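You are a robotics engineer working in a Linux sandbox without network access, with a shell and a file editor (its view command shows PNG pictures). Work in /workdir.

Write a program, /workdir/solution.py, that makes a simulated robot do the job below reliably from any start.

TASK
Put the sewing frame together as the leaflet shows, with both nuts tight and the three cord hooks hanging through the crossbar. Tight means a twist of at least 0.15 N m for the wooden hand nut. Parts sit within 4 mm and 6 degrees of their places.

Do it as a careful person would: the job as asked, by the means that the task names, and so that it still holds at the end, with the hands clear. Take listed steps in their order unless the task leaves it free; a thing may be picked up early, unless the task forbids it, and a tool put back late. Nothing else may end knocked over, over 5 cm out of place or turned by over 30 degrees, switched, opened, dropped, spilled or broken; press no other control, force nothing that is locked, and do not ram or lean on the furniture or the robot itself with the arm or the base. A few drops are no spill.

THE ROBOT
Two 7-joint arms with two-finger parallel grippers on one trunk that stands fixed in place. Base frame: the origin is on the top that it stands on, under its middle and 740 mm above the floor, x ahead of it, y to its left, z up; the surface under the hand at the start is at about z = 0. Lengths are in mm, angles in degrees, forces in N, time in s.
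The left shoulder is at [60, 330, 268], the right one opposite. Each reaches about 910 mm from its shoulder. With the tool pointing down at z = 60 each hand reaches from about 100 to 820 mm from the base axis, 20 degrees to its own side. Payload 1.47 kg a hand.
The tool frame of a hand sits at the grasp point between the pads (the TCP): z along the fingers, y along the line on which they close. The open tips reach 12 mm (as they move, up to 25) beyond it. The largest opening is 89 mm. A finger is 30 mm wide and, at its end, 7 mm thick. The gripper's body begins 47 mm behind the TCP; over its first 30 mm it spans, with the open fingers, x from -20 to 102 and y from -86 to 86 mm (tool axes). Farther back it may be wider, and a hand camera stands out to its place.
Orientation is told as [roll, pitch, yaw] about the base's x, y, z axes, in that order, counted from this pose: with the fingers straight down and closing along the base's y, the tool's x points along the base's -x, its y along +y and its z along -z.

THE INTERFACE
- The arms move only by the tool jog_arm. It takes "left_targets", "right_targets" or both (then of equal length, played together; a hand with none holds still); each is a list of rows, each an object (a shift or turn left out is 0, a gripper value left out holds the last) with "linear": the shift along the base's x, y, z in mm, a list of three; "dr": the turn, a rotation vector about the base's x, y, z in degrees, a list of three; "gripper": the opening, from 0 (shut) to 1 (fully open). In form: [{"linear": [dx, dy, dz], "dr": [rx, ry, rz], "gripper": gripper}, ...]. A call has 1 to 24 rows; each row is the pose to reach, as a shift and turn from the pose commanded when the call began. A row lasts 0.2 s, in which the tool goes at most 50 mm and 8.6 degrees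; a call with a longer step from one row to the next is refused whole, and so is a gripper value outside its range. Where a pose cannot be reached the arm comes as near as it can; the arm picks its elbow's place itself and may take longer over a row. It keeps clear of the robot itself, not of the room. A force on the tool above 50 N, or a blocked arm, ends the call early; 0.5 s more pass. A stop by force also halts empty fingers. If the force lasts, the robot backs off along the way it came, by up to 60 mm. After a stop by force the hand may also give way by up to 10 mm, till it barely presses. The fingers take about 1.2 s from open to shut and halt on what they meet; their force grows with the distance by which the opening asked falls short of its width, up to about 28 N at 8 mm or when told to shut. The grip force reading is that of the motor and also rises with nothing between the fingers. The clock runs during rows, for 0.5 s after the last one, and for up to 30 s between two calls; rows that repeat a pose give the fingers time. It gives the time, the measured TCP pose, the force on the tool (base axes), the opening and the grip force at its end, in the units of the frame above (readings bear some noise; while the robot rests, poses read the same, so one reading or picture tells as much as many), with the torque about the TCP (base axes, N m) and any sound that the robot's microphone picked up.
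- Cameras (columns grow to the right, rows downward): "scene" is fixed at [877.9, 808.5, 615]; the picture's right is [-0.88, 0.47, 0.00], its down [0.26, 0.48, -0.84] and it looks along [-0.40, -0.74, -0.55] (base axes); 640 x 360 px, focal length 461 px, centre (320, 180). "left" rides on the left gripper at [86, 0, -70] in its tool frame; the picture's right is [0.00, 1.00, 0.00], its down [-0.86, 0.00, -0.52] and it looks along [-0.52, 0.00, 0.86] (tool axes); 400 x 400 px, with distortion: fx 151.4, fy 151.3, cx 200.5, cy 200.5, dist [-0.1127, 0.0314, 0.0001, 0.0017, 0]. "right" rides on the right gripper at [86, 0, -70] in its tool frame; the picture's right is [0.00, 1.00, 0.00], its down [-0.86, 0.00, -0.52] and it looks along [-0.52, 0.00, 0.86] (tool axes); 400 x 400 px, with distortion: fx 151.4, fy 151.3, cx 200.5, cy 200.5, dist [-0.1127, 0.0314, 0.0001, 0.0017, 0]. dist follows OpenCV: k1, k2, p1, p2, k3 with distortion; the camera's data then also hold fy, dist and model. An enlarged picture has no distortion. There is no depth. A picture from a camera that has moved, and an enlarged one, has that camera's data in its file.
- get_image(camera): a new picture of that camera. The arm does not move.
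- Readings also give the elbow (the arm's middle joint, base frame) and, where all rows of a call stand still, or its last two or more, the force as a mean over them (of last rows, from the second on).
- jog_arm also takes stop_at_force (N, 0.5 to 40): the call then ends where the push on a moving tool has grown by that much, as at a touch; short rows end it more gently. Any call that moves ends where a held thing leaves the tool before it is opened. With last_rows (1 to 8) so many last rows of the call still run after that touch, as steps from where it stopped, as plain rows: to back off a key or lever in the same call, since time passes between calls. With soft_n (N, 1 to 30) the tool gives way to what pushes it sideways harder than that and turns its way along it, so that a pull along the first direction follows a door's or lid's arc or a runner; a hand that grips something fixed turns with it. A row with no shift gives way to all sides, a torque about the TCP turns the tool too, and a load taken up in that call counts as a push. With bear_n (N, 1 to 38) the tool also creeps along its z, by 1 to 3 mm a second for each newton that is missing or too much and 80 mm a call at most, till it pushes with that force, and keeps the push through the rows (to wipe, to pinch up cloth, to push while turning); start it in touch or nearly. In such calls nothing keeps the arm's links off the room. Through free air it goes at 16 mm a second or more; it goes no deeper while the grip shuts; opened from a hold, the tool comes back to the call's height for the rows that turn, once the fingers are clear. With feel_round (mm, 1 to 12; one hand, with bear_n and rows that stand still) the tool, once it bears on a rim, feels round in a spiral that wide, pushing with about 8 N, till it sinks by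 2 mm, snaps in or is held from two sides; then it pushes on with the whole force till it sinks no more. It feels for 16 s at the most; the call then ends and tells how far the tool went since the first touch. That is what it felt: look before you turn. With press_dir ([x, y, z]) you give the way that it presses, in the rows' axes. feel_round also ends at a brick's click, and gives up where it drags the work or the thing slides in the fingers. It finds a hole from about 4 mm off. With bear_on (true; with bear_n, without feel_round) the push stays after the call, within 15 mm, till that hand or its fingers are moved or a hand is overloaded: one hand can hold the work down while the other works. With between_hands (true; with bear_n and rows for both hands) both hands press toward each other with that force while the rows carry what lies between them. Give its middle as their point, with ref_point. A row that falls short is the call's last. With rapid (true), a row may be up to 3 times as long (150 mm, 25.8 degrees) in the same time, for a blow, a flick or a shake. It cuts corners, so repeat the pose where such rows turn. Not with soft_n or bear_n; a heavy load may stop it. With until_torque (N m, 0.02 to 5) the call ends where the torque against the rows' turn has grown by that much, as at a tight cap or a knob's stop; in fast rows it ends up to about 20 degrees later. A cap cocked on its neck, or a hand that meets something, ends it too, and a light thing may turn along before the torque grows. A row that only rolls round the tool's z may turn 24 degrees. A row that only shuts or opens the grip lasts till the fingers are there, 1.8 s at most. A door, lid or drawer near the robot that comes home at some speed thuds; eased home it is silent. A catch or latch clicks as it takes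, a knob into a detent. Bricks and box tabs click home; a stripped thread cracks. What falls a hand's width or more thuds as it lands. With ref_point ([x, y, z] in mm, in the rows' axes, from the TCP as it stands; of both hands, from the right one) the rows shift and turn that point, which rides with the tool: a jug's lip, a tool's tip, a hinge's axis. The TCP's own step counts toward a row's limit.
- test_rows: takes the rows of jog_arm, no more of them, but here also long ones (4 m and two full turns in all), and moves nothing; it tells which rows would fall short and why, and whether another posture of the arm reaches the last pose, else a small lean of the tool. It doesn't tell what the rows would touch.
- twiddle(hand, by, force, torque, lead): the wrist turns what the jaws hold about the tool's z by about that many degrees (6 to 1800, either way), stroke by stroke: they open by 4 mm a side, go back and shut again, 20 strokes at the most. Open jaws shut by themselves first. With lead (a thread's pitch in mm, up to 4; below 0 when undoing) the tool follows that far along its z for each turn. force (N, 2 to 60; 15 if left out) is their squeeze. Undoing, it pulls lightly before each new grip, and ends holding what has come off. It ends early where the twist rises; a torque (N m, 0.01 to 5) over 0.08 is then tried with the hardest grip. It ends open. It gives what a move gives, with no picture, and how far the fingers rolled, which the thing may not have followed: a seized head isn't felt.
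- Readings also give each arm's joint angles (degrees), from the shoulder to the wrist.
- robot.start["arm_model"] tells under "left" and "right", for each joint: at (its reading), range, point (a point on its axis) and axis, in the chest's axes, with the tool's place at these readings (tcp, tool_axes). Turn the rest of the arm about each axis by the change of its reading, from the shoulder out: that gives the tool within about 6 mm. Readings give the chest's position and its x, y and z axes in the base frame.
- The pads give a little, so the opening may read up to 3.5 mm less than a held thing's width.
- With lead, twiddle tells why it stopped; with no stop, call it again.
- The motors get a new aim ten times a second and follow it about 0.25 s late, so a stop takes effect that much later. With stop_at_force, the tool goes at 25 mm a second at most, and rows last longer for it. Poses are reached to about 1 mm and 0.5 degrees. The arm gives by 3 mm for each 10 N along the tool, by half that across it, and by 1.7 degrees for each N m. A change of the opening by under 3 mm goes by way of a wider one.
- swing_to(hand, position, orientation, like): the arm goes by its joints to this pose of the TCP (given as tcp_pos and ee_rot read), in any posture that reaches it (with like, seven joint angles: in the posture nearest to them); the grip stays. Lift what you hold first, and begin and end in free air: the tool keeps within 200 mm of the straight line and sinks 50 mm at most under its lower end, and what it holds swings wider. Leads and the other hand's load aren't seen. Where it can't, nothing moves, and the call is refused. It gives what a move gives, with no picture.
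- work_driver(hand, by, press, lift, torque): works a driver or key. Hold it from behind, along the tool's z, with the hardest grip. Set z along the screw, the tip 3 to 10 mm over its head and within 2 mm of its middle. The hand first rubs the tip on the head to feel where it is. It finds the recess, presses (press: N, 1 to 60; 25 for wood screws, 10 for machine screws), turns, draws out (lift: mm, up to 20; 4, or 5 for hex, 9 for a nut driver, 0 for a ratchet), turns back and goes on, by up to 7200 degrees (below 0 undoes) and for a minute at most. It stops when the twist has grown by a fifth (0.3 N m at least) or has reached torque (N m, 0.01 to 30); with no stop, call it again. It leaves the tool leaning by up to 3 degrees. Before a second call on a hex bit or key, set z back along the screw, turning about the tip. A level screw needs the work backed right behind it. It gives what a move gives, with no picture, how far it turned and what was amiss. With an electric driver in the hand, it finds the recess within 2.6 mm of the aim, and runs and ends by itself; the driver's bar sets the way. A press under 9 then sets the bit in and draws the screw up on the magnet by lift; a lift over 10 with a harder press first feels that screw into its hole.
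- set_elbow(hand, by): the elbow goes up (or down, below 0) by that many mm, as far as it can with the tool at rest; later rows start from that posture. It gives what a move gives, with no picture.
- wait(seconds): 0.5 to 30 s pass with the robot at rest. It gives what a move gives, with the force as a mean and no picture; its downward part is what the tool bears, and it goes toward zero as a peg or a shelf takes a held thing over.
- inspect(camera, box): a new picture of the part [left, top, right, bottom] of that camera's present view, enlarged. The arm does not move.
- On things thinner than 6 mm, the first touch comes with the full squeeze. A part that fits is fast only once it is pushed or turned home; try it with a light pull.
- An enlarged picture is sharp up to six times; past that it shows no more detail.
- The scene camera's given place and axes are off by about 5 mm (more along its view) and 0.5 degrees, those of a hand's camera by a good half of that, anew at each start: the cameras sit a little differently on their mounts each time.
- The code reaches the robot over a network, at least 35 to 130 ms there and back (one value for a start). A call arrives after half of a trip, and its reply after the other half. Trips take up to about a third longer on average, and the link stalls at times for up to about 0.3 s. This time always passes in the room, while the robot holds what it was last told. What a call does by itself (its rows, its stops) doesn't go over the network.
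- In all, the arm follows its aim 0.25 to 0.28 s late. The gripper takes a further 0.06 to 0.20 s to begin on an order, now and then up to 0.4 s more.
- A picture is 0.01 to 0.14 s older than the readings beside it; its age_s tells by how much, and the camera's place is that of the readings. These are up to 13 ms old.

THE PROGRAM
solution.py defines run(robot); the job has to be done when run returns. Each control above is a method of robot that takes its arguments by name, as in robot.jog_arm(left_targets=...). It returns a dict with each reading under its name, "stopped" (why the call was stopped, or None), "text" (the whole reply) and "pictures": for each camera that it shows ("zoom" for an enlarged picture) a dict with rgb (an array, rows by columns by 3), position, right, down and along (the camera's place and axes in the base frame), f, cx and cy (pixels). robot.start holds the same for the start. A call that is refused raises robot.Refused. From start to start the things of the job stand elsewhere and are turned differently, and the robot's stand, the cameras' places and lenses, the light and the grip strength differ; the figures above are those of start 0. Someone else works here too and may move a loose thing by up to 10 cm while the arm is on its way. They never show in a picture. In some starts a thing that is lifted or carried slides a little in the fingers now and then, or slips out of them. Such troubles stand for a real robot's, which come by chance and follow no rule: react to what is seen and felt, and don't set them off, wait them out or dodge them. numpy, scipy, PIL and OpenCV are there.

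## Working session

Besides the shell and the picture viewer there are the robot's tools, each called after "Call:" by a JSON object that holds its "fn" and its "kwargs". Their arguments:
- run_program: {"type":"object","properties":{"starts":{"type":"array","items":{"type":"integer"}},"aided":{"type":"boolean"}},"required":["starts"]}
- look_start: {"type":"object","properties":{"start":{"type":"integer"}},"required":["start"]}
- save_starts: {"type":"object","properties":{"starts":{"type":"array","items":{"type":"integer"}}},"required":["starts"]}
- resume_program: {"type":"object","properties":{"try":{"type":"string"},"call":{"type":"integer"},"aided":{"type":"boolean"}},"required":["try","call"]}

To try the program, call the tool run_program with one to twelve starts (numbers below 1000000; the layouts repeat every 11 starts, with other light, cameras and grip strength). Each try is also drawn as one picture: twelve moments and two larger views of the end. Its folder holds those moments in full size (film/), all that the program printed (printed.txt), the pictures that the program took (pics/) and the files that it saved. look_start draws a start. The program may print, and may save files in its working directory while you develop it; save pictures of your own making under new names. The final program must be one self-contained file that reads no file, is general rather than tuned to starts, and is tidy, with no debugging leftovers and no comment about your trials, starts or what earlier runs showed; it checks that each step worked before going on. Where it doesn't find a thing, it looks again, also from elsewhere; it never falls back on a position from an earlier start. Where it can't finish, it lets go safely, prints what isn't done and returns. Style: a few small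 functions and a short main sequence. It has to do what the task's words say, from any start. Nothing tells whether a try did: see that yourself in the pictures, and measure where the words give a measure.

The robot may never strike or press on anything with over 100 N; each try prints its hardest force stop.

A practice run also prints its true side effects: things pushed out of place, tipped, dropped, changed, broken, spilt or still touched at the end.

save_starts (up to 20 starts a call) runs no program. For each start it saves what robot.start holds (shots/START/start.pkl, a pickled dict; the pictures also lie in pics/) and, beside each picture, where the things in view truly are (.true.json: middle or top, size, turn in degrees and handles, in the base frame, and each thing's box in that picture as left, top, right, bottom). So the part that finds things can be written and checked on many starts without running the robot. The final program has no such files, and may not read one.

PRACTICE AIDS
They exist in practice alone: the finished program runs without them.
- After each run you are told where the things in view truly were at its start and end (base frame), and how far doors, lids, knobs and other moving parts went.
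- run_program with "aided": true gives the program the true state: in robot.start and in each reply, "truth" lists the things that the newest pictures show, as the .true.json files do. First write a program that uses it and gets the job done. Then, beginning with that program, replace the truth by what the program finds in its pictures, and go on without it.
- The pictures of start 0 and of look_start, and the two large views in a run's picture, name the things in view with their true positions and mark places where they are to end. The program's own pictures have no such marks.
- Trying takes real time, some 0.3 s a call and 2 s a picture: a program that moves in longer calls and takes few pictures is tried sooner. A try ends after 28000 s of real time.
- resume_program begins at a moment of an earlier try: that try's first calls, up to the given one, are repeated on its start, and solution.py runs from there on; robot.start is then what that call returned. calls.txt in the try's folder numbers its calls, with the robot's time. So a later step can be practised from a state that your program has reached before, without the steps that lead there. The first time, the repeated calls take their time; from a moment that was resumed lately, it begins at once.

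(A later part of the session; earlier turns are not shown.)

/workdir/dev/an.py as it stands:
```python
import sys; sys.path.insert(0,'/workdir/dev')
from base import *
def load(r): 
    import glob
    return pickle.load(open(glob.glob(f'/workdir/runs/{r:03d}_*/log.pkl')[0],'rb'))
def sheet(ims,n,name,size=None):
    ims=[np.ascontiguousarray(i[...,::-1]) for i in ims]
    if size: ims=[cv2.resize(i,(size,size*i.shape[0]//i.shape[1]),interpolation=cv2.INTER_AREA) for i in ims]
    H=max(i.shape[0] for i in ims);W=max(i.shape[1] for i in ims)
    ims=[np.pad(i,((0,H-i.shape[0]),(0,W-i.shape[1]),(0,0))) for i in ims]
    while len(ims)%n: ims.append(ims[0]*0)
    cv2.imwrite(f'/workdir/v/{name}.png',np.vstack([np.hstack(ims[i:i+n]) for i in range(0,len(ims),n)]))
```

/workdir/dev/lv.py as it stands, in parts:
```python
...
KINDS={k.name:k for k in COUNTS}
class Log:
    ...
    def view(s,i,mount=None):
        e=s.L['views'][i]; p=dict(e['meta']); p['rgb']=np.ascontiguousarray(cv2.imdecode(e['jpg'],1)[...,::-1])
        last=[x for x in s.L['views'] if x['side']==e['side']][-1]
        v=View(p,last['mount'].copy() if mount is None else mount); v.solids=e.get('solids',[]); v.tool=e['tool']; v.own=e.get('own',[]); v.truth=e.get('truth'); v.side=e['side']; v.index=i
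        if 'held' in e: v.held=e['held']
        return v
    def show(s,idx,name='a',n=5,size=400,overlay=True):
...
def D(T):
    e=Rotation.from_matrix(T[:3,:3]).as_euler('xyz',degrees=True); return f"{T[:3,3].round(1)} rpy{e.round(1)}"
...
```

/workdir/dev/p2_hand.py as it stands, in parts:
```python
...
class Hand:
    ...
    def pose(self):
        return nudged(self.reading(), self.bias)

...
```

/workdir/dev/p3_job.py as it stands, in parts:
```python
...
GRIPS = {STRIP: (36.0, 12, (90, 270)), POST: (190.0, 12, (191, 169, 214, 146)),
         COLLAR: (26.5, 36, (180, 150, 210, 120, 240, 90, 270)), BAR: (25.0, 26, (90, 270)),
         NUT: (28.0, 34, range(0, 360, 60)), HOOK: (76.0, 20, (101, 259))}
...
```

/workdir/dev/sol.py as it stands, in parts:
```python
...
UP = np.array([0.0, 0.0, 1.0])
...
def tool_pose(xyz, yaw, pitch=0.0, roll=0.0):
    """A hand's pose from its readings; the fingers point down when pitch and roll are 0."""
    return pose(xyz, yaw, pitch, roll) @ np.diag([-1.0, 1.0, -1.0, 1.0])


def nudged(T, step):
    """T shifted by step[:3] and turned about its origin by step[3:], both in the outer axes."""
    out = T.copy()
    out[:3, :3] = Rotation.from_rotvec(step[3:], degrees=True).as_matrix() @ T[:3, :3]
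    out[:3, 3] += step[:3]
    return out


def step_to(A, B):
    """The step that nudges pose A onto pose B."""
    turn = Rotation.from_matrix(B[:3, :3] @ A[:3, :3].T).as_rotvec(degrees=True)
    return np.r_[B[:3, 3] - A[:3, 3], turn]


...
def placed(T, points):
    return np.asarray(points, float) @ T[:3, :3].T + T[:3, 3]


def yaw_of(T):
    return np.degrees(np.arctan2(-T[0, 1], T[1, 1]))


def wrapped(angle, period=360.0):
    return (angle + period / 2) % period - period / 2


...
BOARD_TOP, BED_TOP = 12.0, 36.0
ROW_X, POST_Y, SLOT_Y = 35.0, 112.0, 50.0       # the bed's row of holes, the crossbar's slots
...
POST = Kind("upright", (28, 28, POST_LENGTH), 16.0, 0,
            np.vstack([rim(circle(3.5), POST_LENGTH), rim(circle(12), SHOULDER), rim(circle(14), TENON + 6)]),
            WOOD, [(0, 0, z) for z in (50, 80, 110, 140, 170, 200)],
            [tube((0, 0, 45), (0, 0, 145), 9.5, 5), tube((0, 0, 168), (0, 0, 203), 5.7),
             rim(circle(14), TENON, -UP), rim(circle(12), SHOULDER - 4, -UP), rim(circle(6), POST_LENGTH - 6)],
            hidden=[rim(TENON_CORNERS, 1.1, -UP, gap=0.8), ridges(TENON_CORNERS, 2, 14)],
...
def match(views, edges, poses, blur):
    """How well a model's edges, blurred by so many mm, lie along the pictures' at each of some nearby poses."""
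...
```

View /workdir/v/a.png

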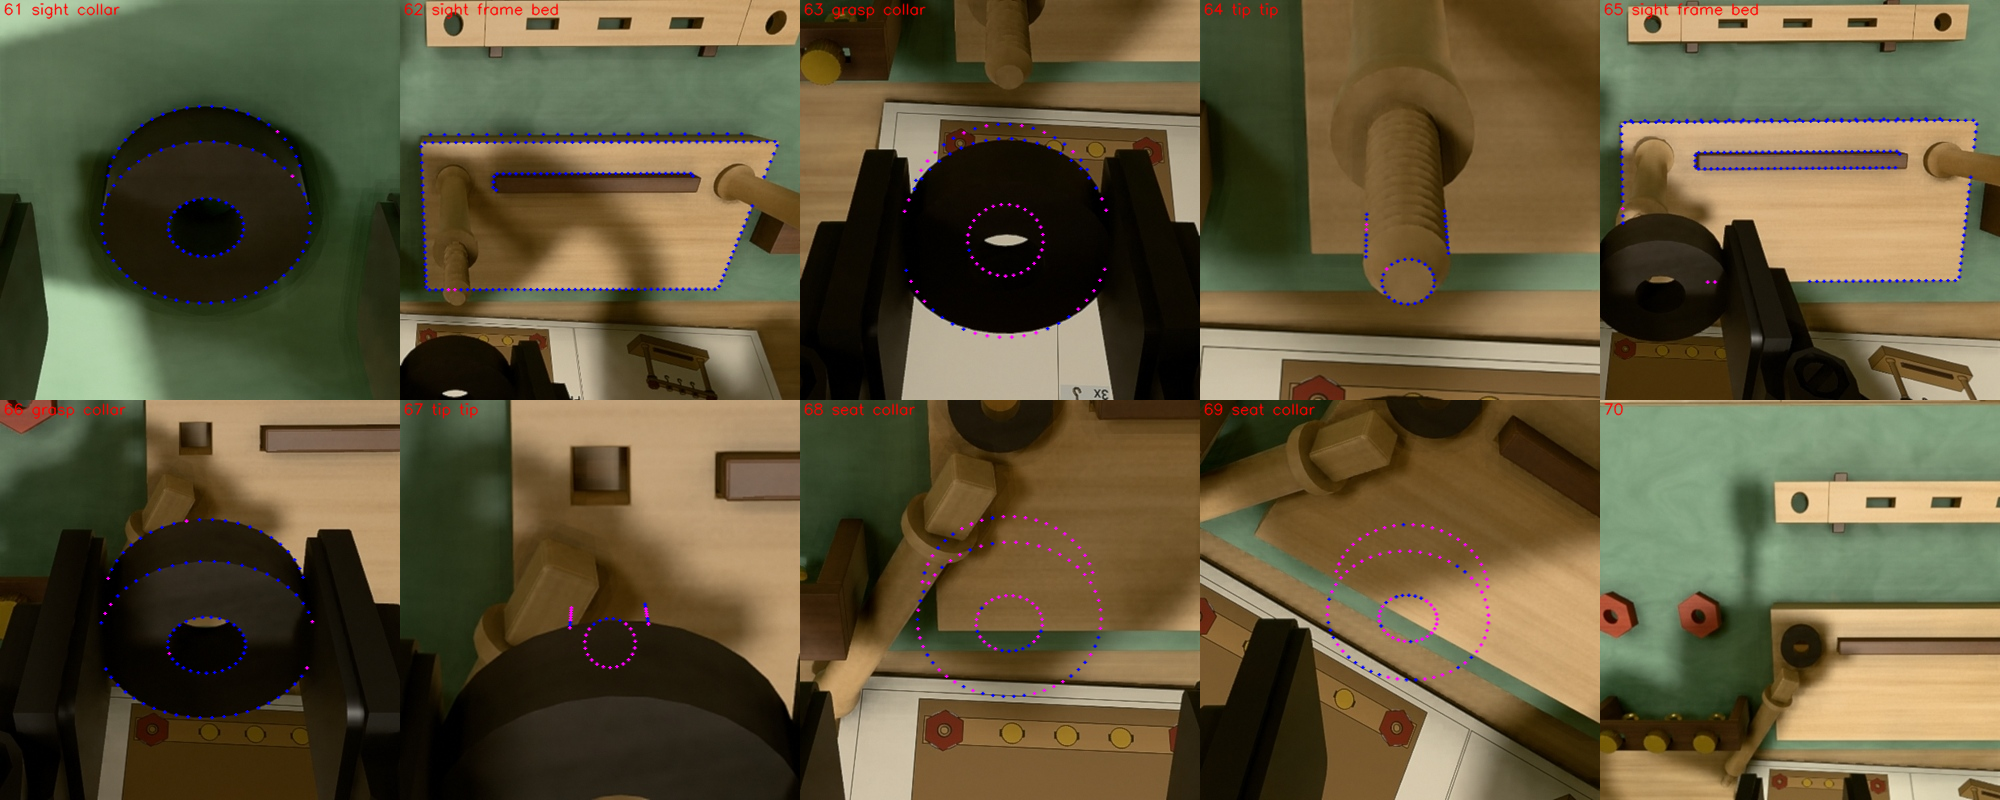

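```bash
cd /workdir/dev && grep -n "upright" ../runs/015_start4/trace.txt | cut -c1-170 | head -12; python - <<'E'
from lv import *
L=Log(15,4); L.show([40,41,42,43,44,45,46,47,48,51],name='a')
L=Log(15,11); L.show([29,32,34,43,45,46,47,48,49,44],name='b')
E
```

```text
8:  12.1 c18 v12 sight r upright 20 [ 392.4 -255.8   16. ] -0.1
9:  12.1 c19 v13 sight r upright 20 [ 392.6 -175.6   16. ] -0.1
34: 140.8 c80 v39 ==== upright 112.0 [(0, 0), (0, 0)]
35: 149.8 c84 v40 sight r upright 15 [ 388.5 -177.1   16. ] -0.1
36: 152.8 c86 v41 sight r upright 10 [ 388.7 -177.2   16. ] -0.1
38: 168.5 c97 v45 grasp upright 0.44 moved [ 2.   0.  -4.1  0.  -0.4 -2.3] w 11.4 yaw 2.2 TRUE-est [-3.4  0.2 -4.1] yaw 0.0 tilt 0
44: 186.3 c112 v49 grasp upright 0.53 moved [-0.5  0.2  0.  -0.1 -0.2  0.7] w 11.4 yaw -1.1 TRUE-est [-3.7  0.3 -4.1] yaw -1.0 tilt 0
49: 200.4 c120 v49 TROUBLE the upright does not go into its place
50: 201.7 c121 v49 ==== upright 112.0 [(0, 0), (0, -0.9), (0, 0.9)]
52: 203.5 c126 v53 grasp upright 0.5 moved [-1.   0.   0.   0.1 -0.3 -7.4] w 11.4 yaw 7.1 TRUE-est [-3.2  0.1 -3.5] yaw 0.0 tilt 0
58: 219.3 c139 v57 grasp upright 0.51 moved [-1.2  0.1  0.  -0.  -0.4 -1.5] w 11.4 yaw 1.4 TRUE-est [-3.3  0.4 -3.8] yaw -6.0 tilt 0
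64: 237.7 c154 v61 grasp upright 0.49 moved [-1.2 -0.   0.   0.  -0.4 -1.4] w 11.4 yaw 1.1 TRUE-est [-2.8  0.3 -3.6] yaw -8.0 tilt 0
```

View /workdir/v/a.png

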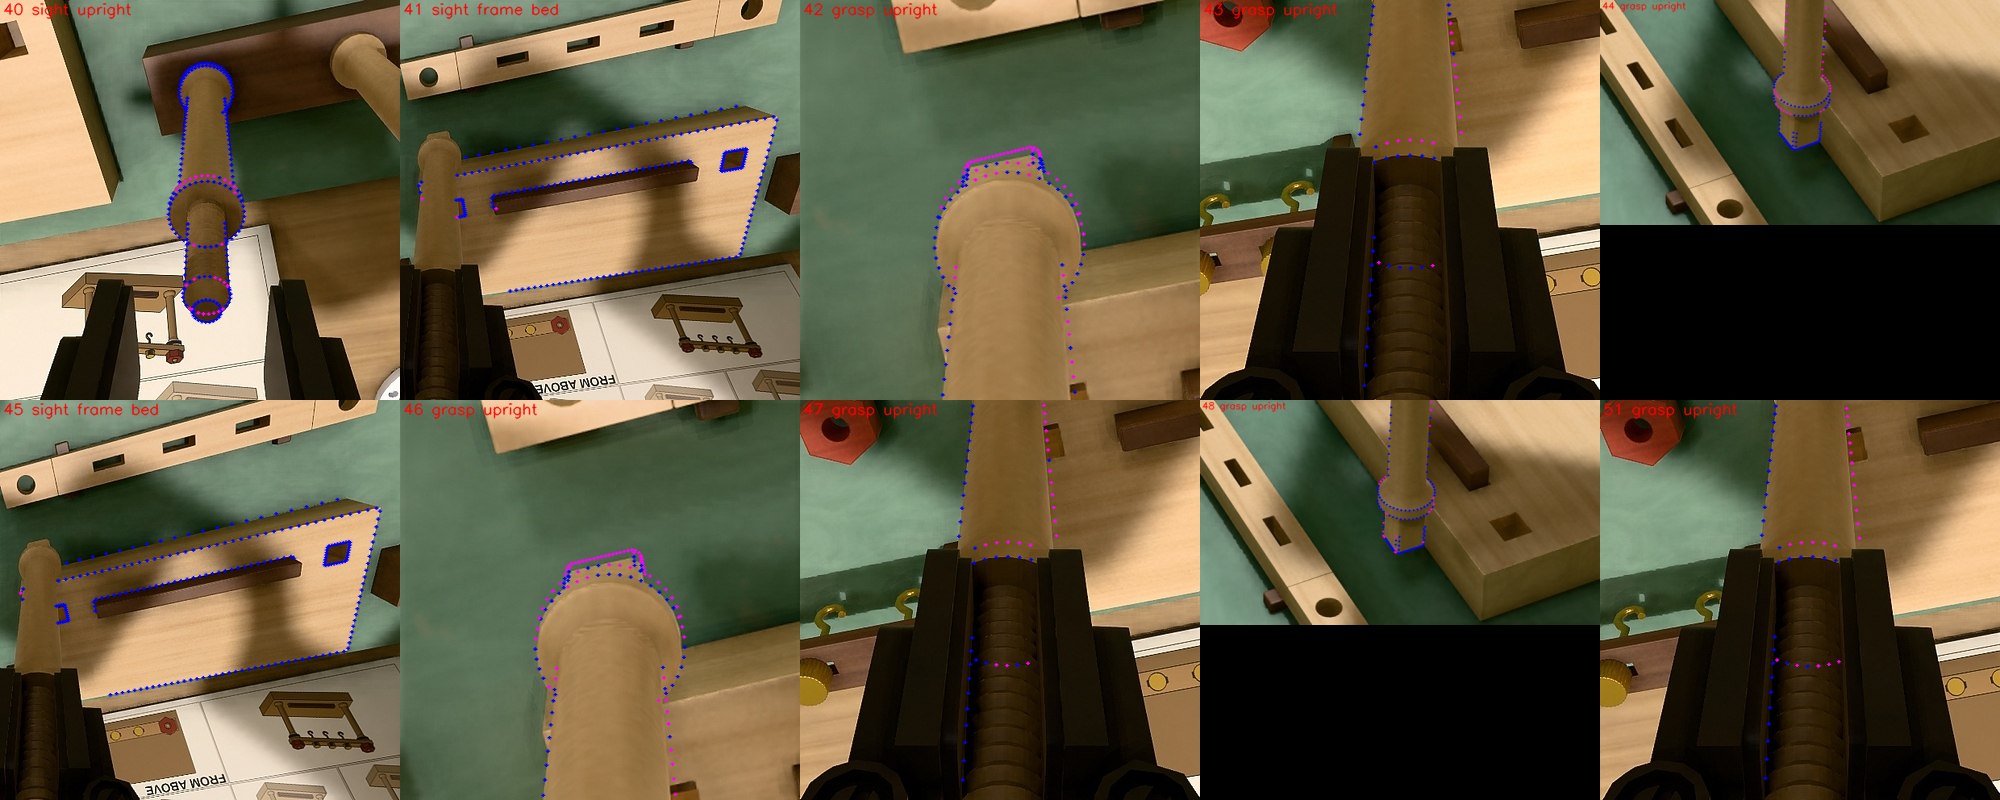

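View /workdir/v/b.png

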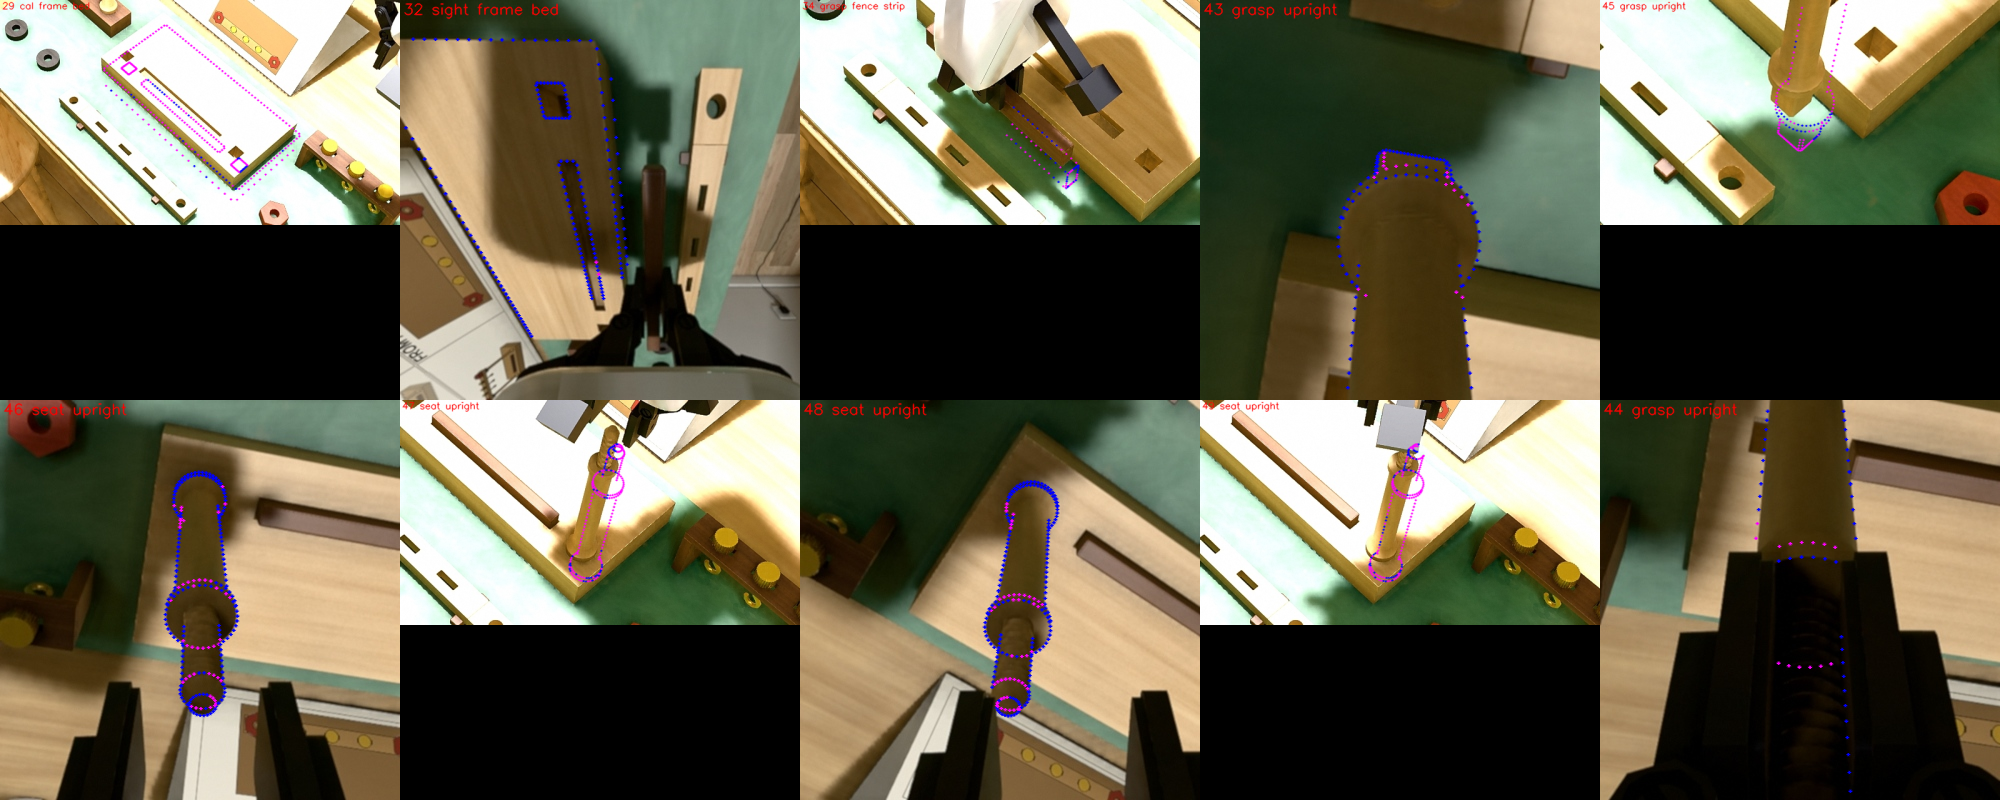

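```bash
cd /workdir/dev && ls ../runs | tr '\n' ' '; cat > slides.py <<'E'
from lv import *
import re
# true position of the held part's middle in the tool's frame, at each view
for d in sorted(glob.glob('/workdir/runs/01[2-9]_*')):
    run,s=int(d[-0:].split('/')[-1][:3]),int(d.split('start')[1])
    try: L=Log(run,s)
    except Exception as e: continue
    last=None;out=[]
    for i,e in enumerate(L.L['views']):
        if not e.get('held') or not e.get('truth') or e['tool'] is None: continue
        k,g=e['held']; K=KINDS[k]; c=placed(e['tool']@g,UP*K.size[2]/2)
        t=[x for x in e['truth'] if x['name'].endswith(k)]
        if not t: continue
        t=min(t,key=lambda x:norm(np.array(x['centre'])-c))
        loc=placed(inv(e['tool']),np.array(t['centre'],float))
        nom=np.array([0,0,GRIPS[K][0]-K.size[2]/2])
        dv=loc-nom
        if norm(dv)>60: continue
        if abs(dv).max()>2.8 or t.get('tilt',0)>2:
            key=(t['name'],tuple(np.round(dv/1.5)))
            if key!=last: out.append(f"{t['name'][:12]} v{i} {dv.round(0)} t{t.get('tilt')}")
            last=key
    if out: print(run,s,' | '.join(out[:8]))
E
python slides.py; python - <<'E'
import sys; sys.path.insert(0,'/workdir/dev')
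from lv import *
L=Log(15,4); print(L.L['views'][43]['truth'][:3])
E
```

```text
002_start0 003_start0 004_start0 005_start0 006_start0 007_start0 007_start1 007_start2 008_start0 008_start1 009_start1 010_start1 011_start1 012_start1 013_start1 014_start0 014_start1 014_start10 014_start11 014_start2 014_start3 014_start4 014_start5 014_start6 014_start7 014_start8 014_start9 015_start11 015_start12 015_start13 015_start14 015_start15 015_start16 015_start17 015_start18 015_start19 015_start2 015_start4 015_start6 14 10 fence strip v34 [-1. -1. -0.] t3
14 2 wooden hand  v90 [ 1. -0. -7.] t1 | wooden hand  v91 [ 2.  0. -6.] t1
14 4 fence strip v36 [ 1. -1. -1.] t3 | fence strip v38 [ 0. -0. -1.] t9 | fence strip v41 [ 0. -1. -1.] t3 | fence strip v48 [ 0. -1. -2.] t3 | fence strip v50 [ 1. -0. -2.] t3
15 11 fence strip v35 [ 1.  0. -1.] t3 | fence strip v36 [ 1.  0. -1.] t3
15 12 upright v47 [-0.  1. 32.] t1 | upright v48 [-0.  1. 33.] t1 | upright v51 [-1.  1. 32.] t2 | upright v52 [-1.  0. 32.] t2 | upright v55 [-3.  1. 31.] t0 | upright v59 [-2.  2. 31.] t0
15 2 collar v62 [-0. -1. -4.] t0 | collar v65 [ 1. -1. -4.] t22 | collar v66 [ 0. -1. -3.] t22
15 4 upright v65 [-3.  1. -1.] t1 | upright v73 [-3.  1.  1.] t0 | upright v74 [-4.  1.  1.] t0 | upright v77 [-3.  1.  5.] t0 | upright v81 [-4.  1.  5.] t0
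15 6 fence strip v34 [ 1. -0.  1.] t3
[{'name': 'upright', 'centre': [388.0, -258.0, 121.0], 'size': [28.0, 28.0, 210.0], 'yaw': 90.0, 'tilt': 0, 'foot_top_z': [16.0, 226.0]}, {'name': 'upright', 'centre': [499.0, 139.0, 173.0], 'size': [28.0, 28.0, 210.0], 'yaw': 90.0, 'tilt': 0, 'foot_top_z': [68.0, 278.0]}, {'name': 'collar', 'centre': [513.0, -258.0, 18.0], 'size': [36.0, 36.0, 11.0], 'yaw': 90.0, 'tilt': 0, 'foot_top_z': [12.0, 23.0]}]
```

```bash
cd /workdir/dev && cat > slides2.py <<'E'
from lv import *
from collections import defaultdict
R=defaultdict(list)
for d in sorted(glob.glob('/workdir/runs/01[4-9]_*')):
    run,s=int(d.split('/')[-1][:3]),int(d.split('start')[1])
    L=Log(run,s); seen=set()
    for i,e in enumerate(L.L['views']):
        if not e.get('held') or not e.get('truth') or e['tool'] is None: continue
        k,g=e['held']; K=KINDS[k]; c=placed(e['tool']@g,UP*K.size[2]/2)
        t=[x for x in e['truth'] if x['name'].endswith(k)]
        if not t: continue
        t=min(t,key=lambda x:norm(np.array(x['centre'])-c))
        if abs(g[1,3])>1e-9: continue
        key=tuple(g[:3,3].round(3))
        if key in seen: continue
        seen.add(key)
        dv=inv(e['tool'])[:3,:3]@(np.array(t['centre'],float)-c)
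        if norm(dv)<60: R[k].append((run,s,*dv,g[2,3]))
for k,v in R.items():
    v=np.array(v); print(k,len(v),'med',np.median(v[:,2:],0),'sd',1.48*np.median(abs(v[:,2:]-np.median(v[:,2:],0)),0))
    for r in v:
        if abs(r[2:5]-np.median(v[:,2:5],0)).max()>1.7: print('   ',r.round(1))
E
python slides2.py; grep -n "" ../runs/015_start12/trace.txt | sed -n 30,48p | cut -c1-190; python - <<'E'
import sys; sys.path.insert(0,'/workdir/dev')
from lv import *
L=Log(15,12)
for n,k,r in L.calls:
    if 150<r['time']<200: 
        h='right'; print(n,round(r['time'],1),r[h+'_tcp_pos'],r[h+'_contact_force'],r[h+'_width'],r[h+'_gripper_force'],k.get('stop_at_force'))
E
```

```text
fence strip 21 med [ 0.11 -0.17 -0.13 36.18] sd [0.93 0.69 0.44 0.55]
upright 36 med [  0.21  -0.02  -0.13 189.99] sd [0.6  0.87 0.46 0.31]
    [ 14.    5.   -0.1  -1.8   0.1 190. ]
    [ 15.   12.   -0.    0.3  32.6 189.7]
collar 31 med [ 0.41  0.09 -0.23 26.57] sd [0.78 0.65 0.6  0.61]
    [15.   2.  -0.3 -0.8 -3.9 26.2]
crossbar 15 med [-0.07 -0.08  0.08 25.25] sd [0.95 0.87 0.37 0.47]
hand nut 29 med [ 0.18  0.25 -0.12 27.98] sd [0.54 0.54 0.39 0.6 ]
    [14.   0.  -0.3  0.7 -3.2 28.7]
    [14.   2.   1.2 -0.1 -6.3 27.3]
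cord hook 42 med [ 0.08 -0.05  0.17 76.03] sd [0.75 0.56 0.47 0.5 ]
    [15.  19.  -0.2  1.2  3.1 75.2]
30: 126.3 c70 v37 ==== upright 112.0 [(0, 0), (0, 0)]
31: 135.1 c74 v38 sight r upright 15 [ 388.1 -277.    16. ] -0.0
32: 138.0 c76 v39 sight r upright 10 [ 388.4 -277.1   16. ] -0.0
33: 151.7 c82 v40 sight r frame bed 8 [396.3 -70.6  12. ] -1.0
34: 151.7 c85 v43 grasp upright 0.66 moved [-0.   0.1  0.  -0.2 -0.1  1.5] w 11.3 yaw -1.5 TRUE-est [-0.6 -0.7  0.4] yaw 0.0 tilt 0
35: 163.1 c92 v43    . jog r [5] [433.0, 40.7, 237.4] F [-0.5, 0.0, -0.6]  
36: 164.6 c93 v43    . jog r [8] [433.3, 40.9, 236.7] F [0.0, -0.5, -0.1]  
37: 168.4 c94 v43    . jog r [11] [434.3, 40.6, 209.9] F [-0.3, -1.5, 1.8]  
38: 168.4 c94 v43 lowered True -0.2
39: 170.9 c98 v45 seat upright 0.6 [ 0.2 -0.6  0.6 -0.1  0.1  0. ] TRUE-est [-0.6 -1.2 -0.6] yaw 1.0 tilt 0
40: 170.9 c98 v45 ==== upright -112.0 [(0, 0), (0, 0)]
41: 176.0 c100 v46 sight r upright 15 [ 388.5 -357.1   16. ] -0.0
42: 177.9 c102 v47 sight r upright 10 [ 388.2 -357.1   16. ] -0.0
43: 192.8 c110 v48 sight r frame bed 8 [400.  -70.6  12. ] -1.0
44: 192.8 c113 v51 grasp upright 0.22 moved [ 2.2 -0.4 21.2 -0.  -0.2 -0.2] w 11.6 yaw -0.8 TRUE-est [ -3.   -0.3 -11.6] yaw 0.0 tilt 1
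45: 201.2 c118 v51    . jog r [5] [432.1, -182.8, 270.4] F [-0.1, -0.3, 0.8]  
46: 202.8 c119 v51    . jog r [8] [431.3, -183.0, 270.2] F [-0.2, 0.8, 0.5]  
47: 204.4 c120 v51    . jog r [11] [431.6, -182.8, 269.8] F [-0.5, 0.3, -0.1]  
48: 205.7 c121 v51 lowered False 44.0
jog_arm 151.7 [500.6, 40.3, 256.9] [-0.5, 0.1, -0.5] 11.3 27.7 None
jog_arm 155.3 [433.6, 41.9, 252.3] [0.2, -0.6, -0.2] 11.3 27.8 None
jog_arm 156.4 [434.0, 40.3, 255.6] [-0.7, -0.3, -0.3] 11.3 27.9 None
jog_arm 157.4 [432.7, 40.1, 255.3] [-0.2, 0.3, 0.0] 11.3 27.7 None
jog_arm 158.4 [433.4, 39.6, 253.9] [0.3, -1.0, -0.8] 11.3 27.7 None
jog_arm 159.5 [433.4, 39.6, 254.0] [-0.7, 0.8, -0.1] 11.3 28.3 None
jog_arm 160.5 [433.2, 41.0, 254.9] [0.5, -0.3, -0.6] 11.3 27.6 None
jog_arm 163.1 [433.0, 40.7, 237.4] [-0.5, 0.0, -0.6] 11.3 27.0 5
jog_arm 164.6 [433.3, 40.9, 236.7] [0.0, -0.5, -0.1] 11.3 28.0 8
jog_arm 168.4 [434.3, 40.6, 209.9] [-0.3, -1.5, 1.8] 11.3 28.1 11
jog_arm 169.7 [434.3, 40.6, 209.9] [0.7, -0.2, 0.2] 27.8 0.0 None
jog_arm 170.9 [435.1, 41.6, 266.9] [0.4, 0.1, 0.0] 27.8 0.0 None
jog_arm 176.0 [385.6, -363.3, 296.1] [-0.2, 0.1, -0.8] 27.8 0.1 None
jog_arm 177.9 [388.7, -359.2, 254.6] [0.3, 0.3, 0.0] 29.8 0.2 None
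jog_arm 181.7 [388.8, -355.3, 205.9] [0.7, -0.9, 0.4] 29.8 0.0 6
jog_arm 182.7 [388.8, -357.0, 205.8] [0.0, -0.3, 0.1] 29.8 0.1 None
jog_arm 183.7 [388.8, -358.4, 206.7] [0.1, 0.1, -0.1] 29.8 0.1 None
jog_arm 184.7 [388.3, -357.6, 205.8] [-0.4, -0.3, 0.2] 29.8 0.0 None
jog_arm 186.2 [388.3, -357.6, 205.8] [-1.1, 0.5, 0.4] 11.6 27.5 None
jog_arm 189.6 [388.1, -357.6, 243.0] [0.2, 0.5, -0.4] 11.6 28.0 8
jog_arm 192.8 [496.9, -184.5, 259.8] [-0.3, 0.0, 0.2] 11.6 28.2 None
jog_arm 196.5 [428.9, -181.2, 272.4] [0.0, 1.2, -0.7] 11.6 28.3 None
jog_arm 197.5 [432.9, -183.3, 276.1] [0.6, -0.2, -0.5] 11.6 28.1 None
jog_arm 198.5 [432.9, -183.2, 276.1] [0.0, -0.1, 0.0] 11.6 27.9 None
jog_arm 199.6 [431.4, -182.6, 275.0] [0.1, 0.4, 0.4] 11.6 28.3 None
```

```bash
cd /workdir/dev && cat > t4.py <<'E'
from lv import *
L=Log(15,4)
vs=[L.view(i) for i in (42,43,44)]
tool=vs[0].tool; g=vs[0].held[1]
edges=np.vstack([POST.edges,*POST.hidden])
T0=tool@g
print(D(T0), 'true centre (499,139,173)')
for name,views in [('hand foot',vs[:1]),('hand both',vs[:2]),('scene',vs[2:]),('all',vs)]:
    best=[]
    for z in np.arange(-6,7,1.5):
        pads=tool@pose((0,0,18)); held=inv(pads)@T0
        P=[pads@pose(pitch=a,roll=b)@pose((0,0,z))@held for a,b in product(np.arange(-1.5,1.51,.15),np.arange(-.9,.91,.15))]
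        sc=match(views,edges,P,.5); T=P[sc.argmax()]
        best.append(f"{z}:{sc.max():.2f} {(T[:2,3]-T0[:2,3]).round(1)}")
    print(name,*best,sep=' | ')
for n,k,r in L.calls:
    if 150<r['time']<170: 
        h='right'; print(n,round(r['time'],1),r[h+'_tcp_pos'],r[h+'_ee_rot'],r[h+'_contact_force'],r[h+'_width'],k.get('stop_at_force'))
E
python t4.py; grep -h "mount" ../runs/015_start4/trace.txt
```

```text
[499.8 139.4  68. ] rpy[-0.  -0.  -0.1] true centre (499,139,173)
hand foot | -6.0:0.58 [ 1.7 -0.3] | -4.5:0.60 [0.9 0.3] | -3.0:0.63 [0.5 0.4] | -1.5:0.63 [0.1 0.4] | 0.0:0.62 [-0.8  0.6] | 1.5:0.61 [-1.2  0.7] | 3.0:0.62 [-1.2  0.7] | 4.5:0.63 [-2.2  0.9] | 6.0:0.64 [-2.6  1. ]
hand both | -6.0:0.54 [ 1.7 -0.3] | -4.5:0.58 [0.9 0.3] | -3.0:0.62 [0.5 0.4] | -1.5:0.59 [0.1 0.4] | 0.0:0.60 [-0.8  0.6] | 1.5:0.58 [-1.2  0.7] | 3.0:0.52 [-1.2  0.7] | 4.5:0.56 [-2.2  0.9] | 6.0:0.51 [-2.6  1. ]
scene | -6.0:0.57 [4.3 1.8] | -4.5:0.60 [3.6 0.2] | -3.0:0.63 [ 2.4 -1.4] | -1.5:0.64 [ 1.7 -3. ] | 0.0:0.41 [ 1.2 -3. ] | 1.5:0.24 [ 0.4 -2.8] | 3.0:0.24 [ 2.8 -2.4] | 4.5:0.23 [ 2.2 -3.3] | 6.0:0.13 [ 4.7 -0. ]
all | -6.0:0.44 [2.2 0. ] | -4.5:0.49 [ 1.7 -0.3] | -3.0:0.48 [ 2.5 -0.9] | -1.5:0.37 [-0.  0.] | 0.0:0.36 [-0.4  0.5] | 1.5:0.37 [-0.8  0.6] | 3.0:0.33 [-1.2  0.7] | 4.5:0.34 [-1.7  0.8] | 6.0:0.32 [-2.6  1. ]
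jog_arm 152.8 [387.9, -176.5, 256.0] [0.1, 0.1, 168.7] [0.5, 0.4, -0.4] 30.2 None
jog_arm 156.5 [388.2, -178.4, 204.7] [0.1, 0.1, 168.7] [0.6, 0.0, 0.7] 30.2 6
jog_arm 157.5 [388.1, -178.4, 206.7] [0.1, 0.1, 168.7] [0.0, 0.5, -0.2] 30.2 None
jog_arm 158.5 [388.1, -178.4, 206.6] [0.1, 0.1, 168.7] [0.1, 0.9, -0.3] 30.2 None
jog_arm 159.6 [388.5, -177.4, 205.5] [0.1, 0.1, 168.7] [-0.8, -0.8, -0.1] 30.2 None
jog_arm 161.0 [388.5, -177.4, 205.5] [0.1, 0.1, 168.7] [-0.2, 0.2, -0.2] 11.4 None
jog_arm 164.4 [389.1, -177.5, 242.9] [0.1, 0.1, 168.7] [-0.5, 0.6, -0.2] 11.4 8
jog_arm 168.5 [500.0, 139.2, 257.8] [0.1, 0.1, 168.7] [0.3, -0.4, -1.3] 11.4 None
  65.6 c34 v23 mount right [1.56, 1.18, 2.01, -0.45, -0.13, 0.06] [398.5  28.   12. ] rpy[ 0.   0.  -0.2]
  92.4 c46 v28 mount left [0.55, 2.14, 2.22, -0.05, 0.11, 0.06] [398.9  27.5  12. ] rpy[ 0.  0. -0.]
  98.2 c49 v29 mount scene True [-22.5, -9.35, 13.93, 0.08, 1.0, -0.11]
```

```bash
cd /workdir/dev && cat > miss.py <<'E'
from lv import *
for d in sorted(glob.glob('/workdir/runs/01[4-5]_*')):
    run,s=int(d.split('/')[-1][:3]),int(d.split('start')[1])
    if (run,s) in [(15,4)]: continue
    L=Log(run,s); bed=None
    for tag,k,T,vs in L.fits:
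        if tag=='sight' and k=='frame bed': bed=T
        if tag=='grasp' and k in('upright','fence strip'):
            e=L.L['views'][vs[0]]; h=e['side']; tool=e['tool']; g=inv(tool)@T
            rd=lambda r: tool_pose(r[h+'_tcp_pos'],*r[h+'_ee_rot'][::-1])
            before=[c for c in L.calls if c[2]['time']<=e['t']+.01][-1]
            bias=step_to(rd(before[2]),tool)
            after=[c for c in L.calls if c[2]['time']>e['t']+.01]
            i=next((i for i,c in enumerate(after) if c[1].get('stop_at_force')==5),None)
            if i is None or i>8: continue
            out=[]
            for c in after[i-1:i+1]:
                P=inv(bed)@nudged(rd(c[2]),bias)@g
                y=0 if k[0]=='f' else np.sign(P[1,3])*POST_Y
                out.append(np.r_[P[:3,3]-(ROW_X,y,BED_TOP),wrapped(yaw_of(P),90)])
            n=next((j for j,c in enumerate(after[i:i+4]) if 'stop_at_force' not in c[1]),4)
            print(run,s,k[0],h[0],'steered',out[0].round(1),'contact',out[1].round(1),'OK' if out[1][2]<-6 else 'late' if n<4 else 'MISS',i)
E
python miss.py | sort -k3,3 -s | awk '{print}' | cut -c1-130
```

```text
14 0 f l steered [ 0.   0.  15.7  0.1] contact [ 0.3 -0.3 -8.8  0.1] OK 2
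14 1 f l steered [ 0.3  0.2 14.9  0.2] contact [-0.4  0.3 -8.6  0.2] OK 1
14 10 f l steered [-0.  -0.3 15.6  0.1] contact [ 1.  -0.3 -0.2  0.1] MISS 4
14 10 f l steered [-0.1 -0.7  4.5 -0. ] contact [ 0.6 -0.1 -5.7 -0. ] late 6
14 2 f l steered [ 0.2  0.7 16.   0.1] contact [ 0.6  0.1 -8.7  0.1] OK 6
14 3 f l steered [-0.3  0.1 16.2  0.2] contact [-0.3  0.8 -2.3  0.2] late 2
14 4 f l steered [-1.1 -0.2 16.2 -0. ] contact [-0.3  0.2 -9.6  0.1] OK 6
14 4 f l steered [-0.5  1.   3.8 -0.1] contact [ 0.3 -0.2 -7.1 -0.2] OK 6
14 4 f l steered [ 0.5  0.  14.4  0.2] contact [ 0.4 -0.2 -3.4  0.2] MISS 6
14 4 f l steered [ 0.3  0.3 15.3  0. ] contact [ 0.2  0.1 -2.4  0. ] MISS 4
14 4 f l steered [-0.1 -0.3  3.7 -0. ] contact [-0.3 -0.2 -6.1  0. ] OK 2
14 4 f l steered [-0.5  0.5 15.8 -0.1] contact [ 0.1 -0.5 -6.5 -0.1] OK 5
14 4 f l steered [-0.3  0.1 16.2 -0.1] contact [ 0.2 -0.9 -6.2 -0.1] OK 3
14 4 f l steered [ 0.3 -0.3  4.   0.2] contact [-0.2 -1.3 -6.1  0.2] OK 3
14 5 f l steered [ 0.3 -0.3 15.6  0. ] contact [ 1.2 -0.6 -0.5  0. ] MISS 2
14 5 f l steered [-0.5  0.8  3.7  0. ] contact [-0.4  0.2 -9.1  0. ] OK 6
14 7 f l steered [-0.4  0.  15.4  0.4] contact [-0.3  0.4 -9.5  0. ] OK 4
14 8 f l steered [-0.1 -0.  15.7  0.2] contact [ 0.2 -1.  -1.3  0.2] late 3
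14 9 f l steered [-0.7  1.  16.7  0.3] contact [ 0.4  0.6 -0.6  0.4] late 6
15 11 f l steered [-0.1 -0.3 16.1  0.1] contact [-0.5 -0.2 -1.5  0.1] MISS 2
15 11 f l steered [ 0.2 -0.3 16.4  0.2] contact [-0.1  0.  -9.8  0. ] OK 1
15 12 f l steered [-0.2  0.4 15.8 -0.5] contact [-0.7 -0.2 -1.4 -0.6] late 2
15 13 f l steered [ 0.3 -0.3 16.1  0.2] contact [ 0.2  0.2 -6.4  0.2] OK 2
15 13 f l steered [ 0.4  0.3 16.  -0. ] contact [ 0.6  0.1 -1.   0.1] MISS 6
15 13 f l steered [ 0.1 -0.3 16.1 -0. ] contact [-0.4 -0.  -9.4 -0.1] OK 2
15 14 f l steered [-0.1  0.4 16.6 -0.1] contact [ 0.2 -0.2 -8.9 -0.1] OK 1
15 17 f l steered [-0.4 -0.1 16.5  0.1] contact [-0.3 -0.4 -8.7  0.3] OK 3
15 18 f l steered [ 0.1 -0.6 15.4 -0.2] contact [ 1.1 -0.4  0.1 -0.2] MISS 6
15 18 f l steered [-0.2  0.2 16.7 -0.1] contact [-0.1 -0.  -1.5 -0.1] late 5
15 19 f l steered [ 0.4  0.2 16.7 -0.4] contact [ 0.8 -0.6 -0.4 -0.4] late 5
15 2 f l steered [-0.1  0.1 17.1 -0.1] contact [ 0.8 -0.1 -8.7  0. ] OK 3
15 6 f l steered [-0.1  0.4 16.7  0.1] contact [ 0.5 -0.4 -0.9  0.1] MISS 5
15 6 f l steered [-0.4  1.  16.8  0.3] contact [-0.3  0.3 -7.9  0.2] OK 6
14 0 u l steered [-0.1  0.2 17.3  0.2] contact [ -0.3   0.2 -27.9   0.2] OK 3
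14 0 u r steered [-0.2 -0.8 16.1 -0.1] contact [ -0.   -0.1 -28.2  -0.2] OK 6
14 1 u r steered [ 0.7  0.8 15.6  0.1] contact [  1.2  -0.1 -25.9   0.1] OK 6
14 1 u r steered [ 0.4  0.2 16.3  0.1] contact [  1.   -0.1 -26.6   0.1] OK 2
14 10 u l steered [ 0.4 -0.1 15.4  0.2] contact [  0.9  -0.3 -26.    0.2] OK 6
14 10 u r steered [ 0.2 -0.4 15.3 -0. ] contact [  1.4   0.  -26.2  -0. ] OK 2
14 2 u r steered [ 0.  -0.1 15.1  0.1] contact [ -0.1  -0.8 -26.8   0.1] OK 2
14 2 u r steered [ 0.4 -0.6 15.8 -0.1] contact [ -0.2   0.3 -28.3  -0. ] OK 6
14 3 u r steered [ 0.3  0.3 15.4  0.2] contact [0.9 1.1 0.  0.2] MISS 6
14 3 u r steered [0.3 0.1 5.1 0.1] contact [ 1.1  0.6 -0.1  0.1] late 1
14 3 u r steered [ 0.9  0.4 15.7 -0.2] contact [ 0.3  1.5  0.1 -0.2] MISS 6
14 3 u r steered [ 0.1  0.4  4.1 -0.1] contact [ 1.2 -0.3 -0.9 -0.2] late 2
14 5 u r steered [-0.   0.4 15.7  0.1] contact [  0.7   0.  -27.9   0.1] OK 2
14 5 u r steered [ 0.4 -0.2 16.3  0.1] contact [  0.9  -0.2 -22.9   0.2] OK 6
14 7 u r steered [ 0.2  0.1 16.8 -0.1] contact [ 0.6  0.1  0.8 -0.1] late 2
14 7 u r steered [-0.  -0.1 16.5 -0.3] contact [  1.1  -0.5 -26.4  -0.3] OK 1
14 8 u r steered [-0.3  0.3 15.6 -0.1] contact [ -0.    0.4 -26.5  -0.1] OK 3
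14 8 u r steered [ 0.2  0.4 16.  -0. ] contact [  0.7   0.3 -26.2  -0. ] OK 3
14 9 u r steered [ 0.2  0.4 16.2  0.1] contact [  1.3   0.4 -27.5   0.1] OK 2
14 9 u r steered [ 0.4  0.  16.7 -0.3] contact [  2.7   0.3 -26.3  -0.3] OK 2
15 11 u l steered [ 0.  -0.5 16.7  0.3] contact [  0.9  -0.6 -27.8   0.3] OK 3
15 12 u r steered [-0.3  0.4 16.6 -0.1] contact [-0.6 -0.2 -0.9 -0.1] late 6
15 12 u r steered [ 0.   0.1 15.8 -0.3] contact [ 0.3 -0.1 11.2 -0.3] MISS 4
15 12 u r steered [-0.1 -0.1 17.5 -0.1] contact [ 2.2 -0.3  0.6 -0.1] MISS 4
15 12 u r steered [-0.3 -0.4 15.7 -0.1] contact [ 0.2 -0.6 -0.6 -0.1] MISS 5
15 12 u r steered [ 0.1 -1.8 14.9  0. ] contact [  1.3  -0.9 -27.6   0. ] OK 6
15 13 u r steered [-0.4  0.1 15.7 -0.1] contact [  0.    0.3 -30.3  -0.1] OK 3
15 13 u r steered [-0.3  0.4 16.  -0.4] contact [  0.3   0.1 -28.2  -0.4] OK 6
15 14 u r steered [ 0.6 -0.5 16.4  0.1] contact [  0.5   0.3 -27.    0.1] OK 6
15 14 u r steered [ 0.1  0.6 16.4  0.1] contact [  0.5   0.4 -27.7   0.1] OK 6
15 17 u r steered [ 0.2 -0.6 15.8 -0.1] contact [ -0.1  -0.8 -15.6  -0.2] OK 6
15 17 u r steered [-0.3  0.3 15.2 -0.2] contact [-1.   1.2  0.1 -0.2] MISS 2
15 17 u r steered [ 0.3  0.1 16.2 -0.3] contact [  1.5  -0.7 -26.6  -0.4] OK 2
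15 18 u r steered [-0.3  0.3 15.9  0.2] contact [  0.4   0.4 -26.    0.2] OK 2
15 18 u r steered [ 0.1  0.2 16.2  0. ] contact [-0.   1.5  2.1  0. ] MISS 2
15 18 u r steered [-0.5 -0.3 15.5  0.2] contact [  0.6   0.6 -26.4   0.1] OK 6
15 19 u r steered [ 0.2 -0.3 16.2  0.2] contact [ 0.2  0.8 -1.   0.2] late 2
15 19 u r steered [ 0.3 -0.4 16.  -0.1] contact [  1.4   0.2 -28.1  -0.1] OK 3
15 2 u r steered [-0.4  0.1 15.3 -0.1] contact [-0.2  0.8  0.1 -0.2] MISS 5
15 2 u r steered [-0.5  0.1 15.5 -0.1] contact [ -0.8   0.9 -26.4  -0.2] OK 4
15 2 u r steered [-0.2  0.  16.2  0. ] contact [ -0.6   0.3 -28.2  -0.1] OK 2
15 6 u r steered [ 0.2 -0.3 16.8 -0.1] contact [ 1.6 -1.   1.9 -0.1] late 2
```

```bash
cd /workdir && grep -n -B4 "left the tool" runs/01*/trace.txt | cut -c1-200 | head -40; python - <<'E'
import sys; sys.path.insert(0,'/workdir/dev')
from lv import *
for d in sorted(glob.glob('/workdir/runs/01[4-5]_*')):
    run,s=int(d.split('/')[-1][:3]),int(d.split('start')[1])
    L=Log(run,s)
    for i,(n,k,r) in enumerate(L.calls):
        if 'left the tool' in str(r['stopped']):
            print(run,s)
            h='left' if 'left_targets' in k else 'right'
            for n,k,r in L.calls[i-4:i+2]: print('  ',n,round(r['time'],1),r[h+'_tcp_pos'],r[h+'_contact_force'],r[h+'_width'],r[h+'_gripper_force'],len(k.get(h+'_targets',[])),r.get('heard'),str(r['stopped'])[:30])
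E
```

```text
runs/014_start6/trace.txt-20-  98.3 c49 v29 ==== fence strip 0
runs/014_start6/trace.txt-21- 103.7 c51 v30 sight l fence strip 15 [538.6 271.2  12. ] 0.1
runs/014_start6/trace.txt-22- 106.9 c53 v31 sight l fence strip 10 [538.7 271.   12. ] 0.1
runs/014_start6/trace.txt-23- 117.0 c59 v31 TROUBLE the fence strip slipped out of the fingers
runs/014_start6/trace.txt:24: 117.8 c60 v31    . jog l [] [495.3, 27.1, 110.7] F [0.2, -0.7, 0.7] stopped in row 1 (left hand): the held thing left the tool; the commanded pose is now the measured one
runs/014_start6/trace.txt:25: 117.8 c60 v31 TROUBLE the left hand did not get there: stopped in row 1 (left hand): the held thing left the tool; the commanded pose is now the measured one
--
runs/014_start6/trace.txt-67-    self.go(pose(by) @ self.aim, **options)
runs/014_start6/trace.txt-68-    ~~~~~~~^^^^^^^^^^^^^^^^^^^^^^^^^^^^^^^^
runs/014_start6/trace.txt-69-  File "solution.py", line 525, in go
runs/014_start6/trace.txt-70-    raise Trouble(f"the {self.side} hand did not get there: {stopped}")
runs/014_start6/trace.txt:71:<run_path>.Trouble: the left hand did not get there: stopped in row 1 (left hand): the held thing left the tool; the commanded pose is now the measured one
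--
runs/014_start7/trace.txt-19-  95.7 c49 v29 mount scene True [0.07, -12.41, 0.24, -0.41, 0.04, 0.14]
runs/014_start7/trace.txt-20-  95.7 c49 v29 ==== fence strip 0
runs/014_start7/trace.txt-21- 100.8 c51 v30 sight l fence strip 15 [538.6 171.6  12. ] 0.2
runs/014_start7/trace.txt-22- 103.6 c53 v31 sight l fence strip 10 [538.5 171.4  12. ] 0.2
runs/014_start7/trace.txt:23: 109.0 c56 v31    . jog l [] [520.5, 82.4, 113.5] F [-2.0, -2.2, 0.6] stopped in row 7 (left hand): the held thing left the tool; the commanded pose is now the measured on
--
runs/015_start6/trace.txt-44- 192.9 c112 v48 sight r upright 15 [ 388.4 -258.4   16. ] -0.1
runs/015_start6/trace.txt-45- 195.3 c114 v49 sight r upright 10 [ 388.4 -258.6   16. ] -0.1
runs/015_start6/trace.txt-46- 208.2 c120 v50 sight r frame bed 8 [398.2  25.7  12. ] 0.2
runs/015_start6/trace.txt-47- 208.2 c123 v53 grasp upright 0.66 moved [-0.4 -0.3 -1.3  0.1 -0.1  1.1] w 11.7 yaw -1.2 TRUE-est [-0.9  0.8 -1.2] yaw 0.0 tilt 0
runs/015_start6/trace.txt:48: 212.2 c124 v53    . jog r [] [433.8, -85.1, 251.6] F [0.0, -0.3, -0.1] stopped in row 6 (right hand): the held thing left the tool; the commanded pose is now the measured
14 6
   jog_arm 111.1 [537.8, 271.3, 47.8] [0.1, -0.1, -0.3] 30.2 0.1 2 None None
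   jog_arm 112.2 [538.2, 272.2, 49.1] [0.6, -0.3, -0.5] 30.0 0.1 2 None None
   jog_arm 113.6 [538.2, 272.1, 49.0] [0.2, 0.1, -0.7] 11.9 28.1 1 None None
   jog_arm 117.0 [494.6, 27.6, 109.3] [0.6, 0.3, 0.3] 0.1 21.0 14 None None
   jog_arm 117.8 [495.3, 27.1, 110.7] [0.2, -0.7, 0.7] 0.1 21.0 8 None stopped in row 1 (left hand): 
14 7
   jog_arm 100.8 [541.1, 172.3, 104.2] [0.5, 0.3, -0.2] 88.8 0.1 16 None None
   jog_arm 103.6 [538.0, 171.8, 63.1] [-0.2, 1.2, 0.4] 29.3 0.1 5 None None
   jog_arm 105.7 [537.8, 171.9, 49.0] [0.8, 0.1, 0.4] 29.3 0.0 5 None None
   jog_arm 107.0 [537.9, 171.9, 49.0] [-0.1, 0.3, 0.1] 11.9 24.4 1 None None
   jog_arm 109.0 [520.5, 82.4, 113.5] [-2.0, -2.2, 0.6] 0.1 19.6 14 None stopped in row 7 (left hand): 
   jog_arm 111.1 [521.9, 86.5, 300.8] [-0.3, 0.7, 0.6] 0.1 19.3 8 None None
15 6
   jog_arm 200.1 [387.8, -258.3, 206.6] [-0.2, 0.0, 0.8] 29.9 0.1 2 None None
   jog_arm 201.7 [387.8, -258.2, 206.5] [-0.1, -1.0, 0.7] 11.7 28.0 1 None None
   jog_arm 205.1 [389.3, -257.9, 241.3] [0.8, -0.2, -0.6] 11.7 28.2 14 None None
   jog_arm 208.2 [502.4, -83.9, 256.4] [-0.2, 0.1, -0.6] 11.7 27.7 12 None None
   jog_arm 212.2 [433.8, -85.1, 251.6] [0.0, -0.3, -0.1] 0.0 21.1 6 None stopped in row 6 (right hand):
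   jog_arm 213.8 [433.3, -84.8, 251.6] [-1.0, 0.2, -0.4] 49.5 0.1 1 None None
```

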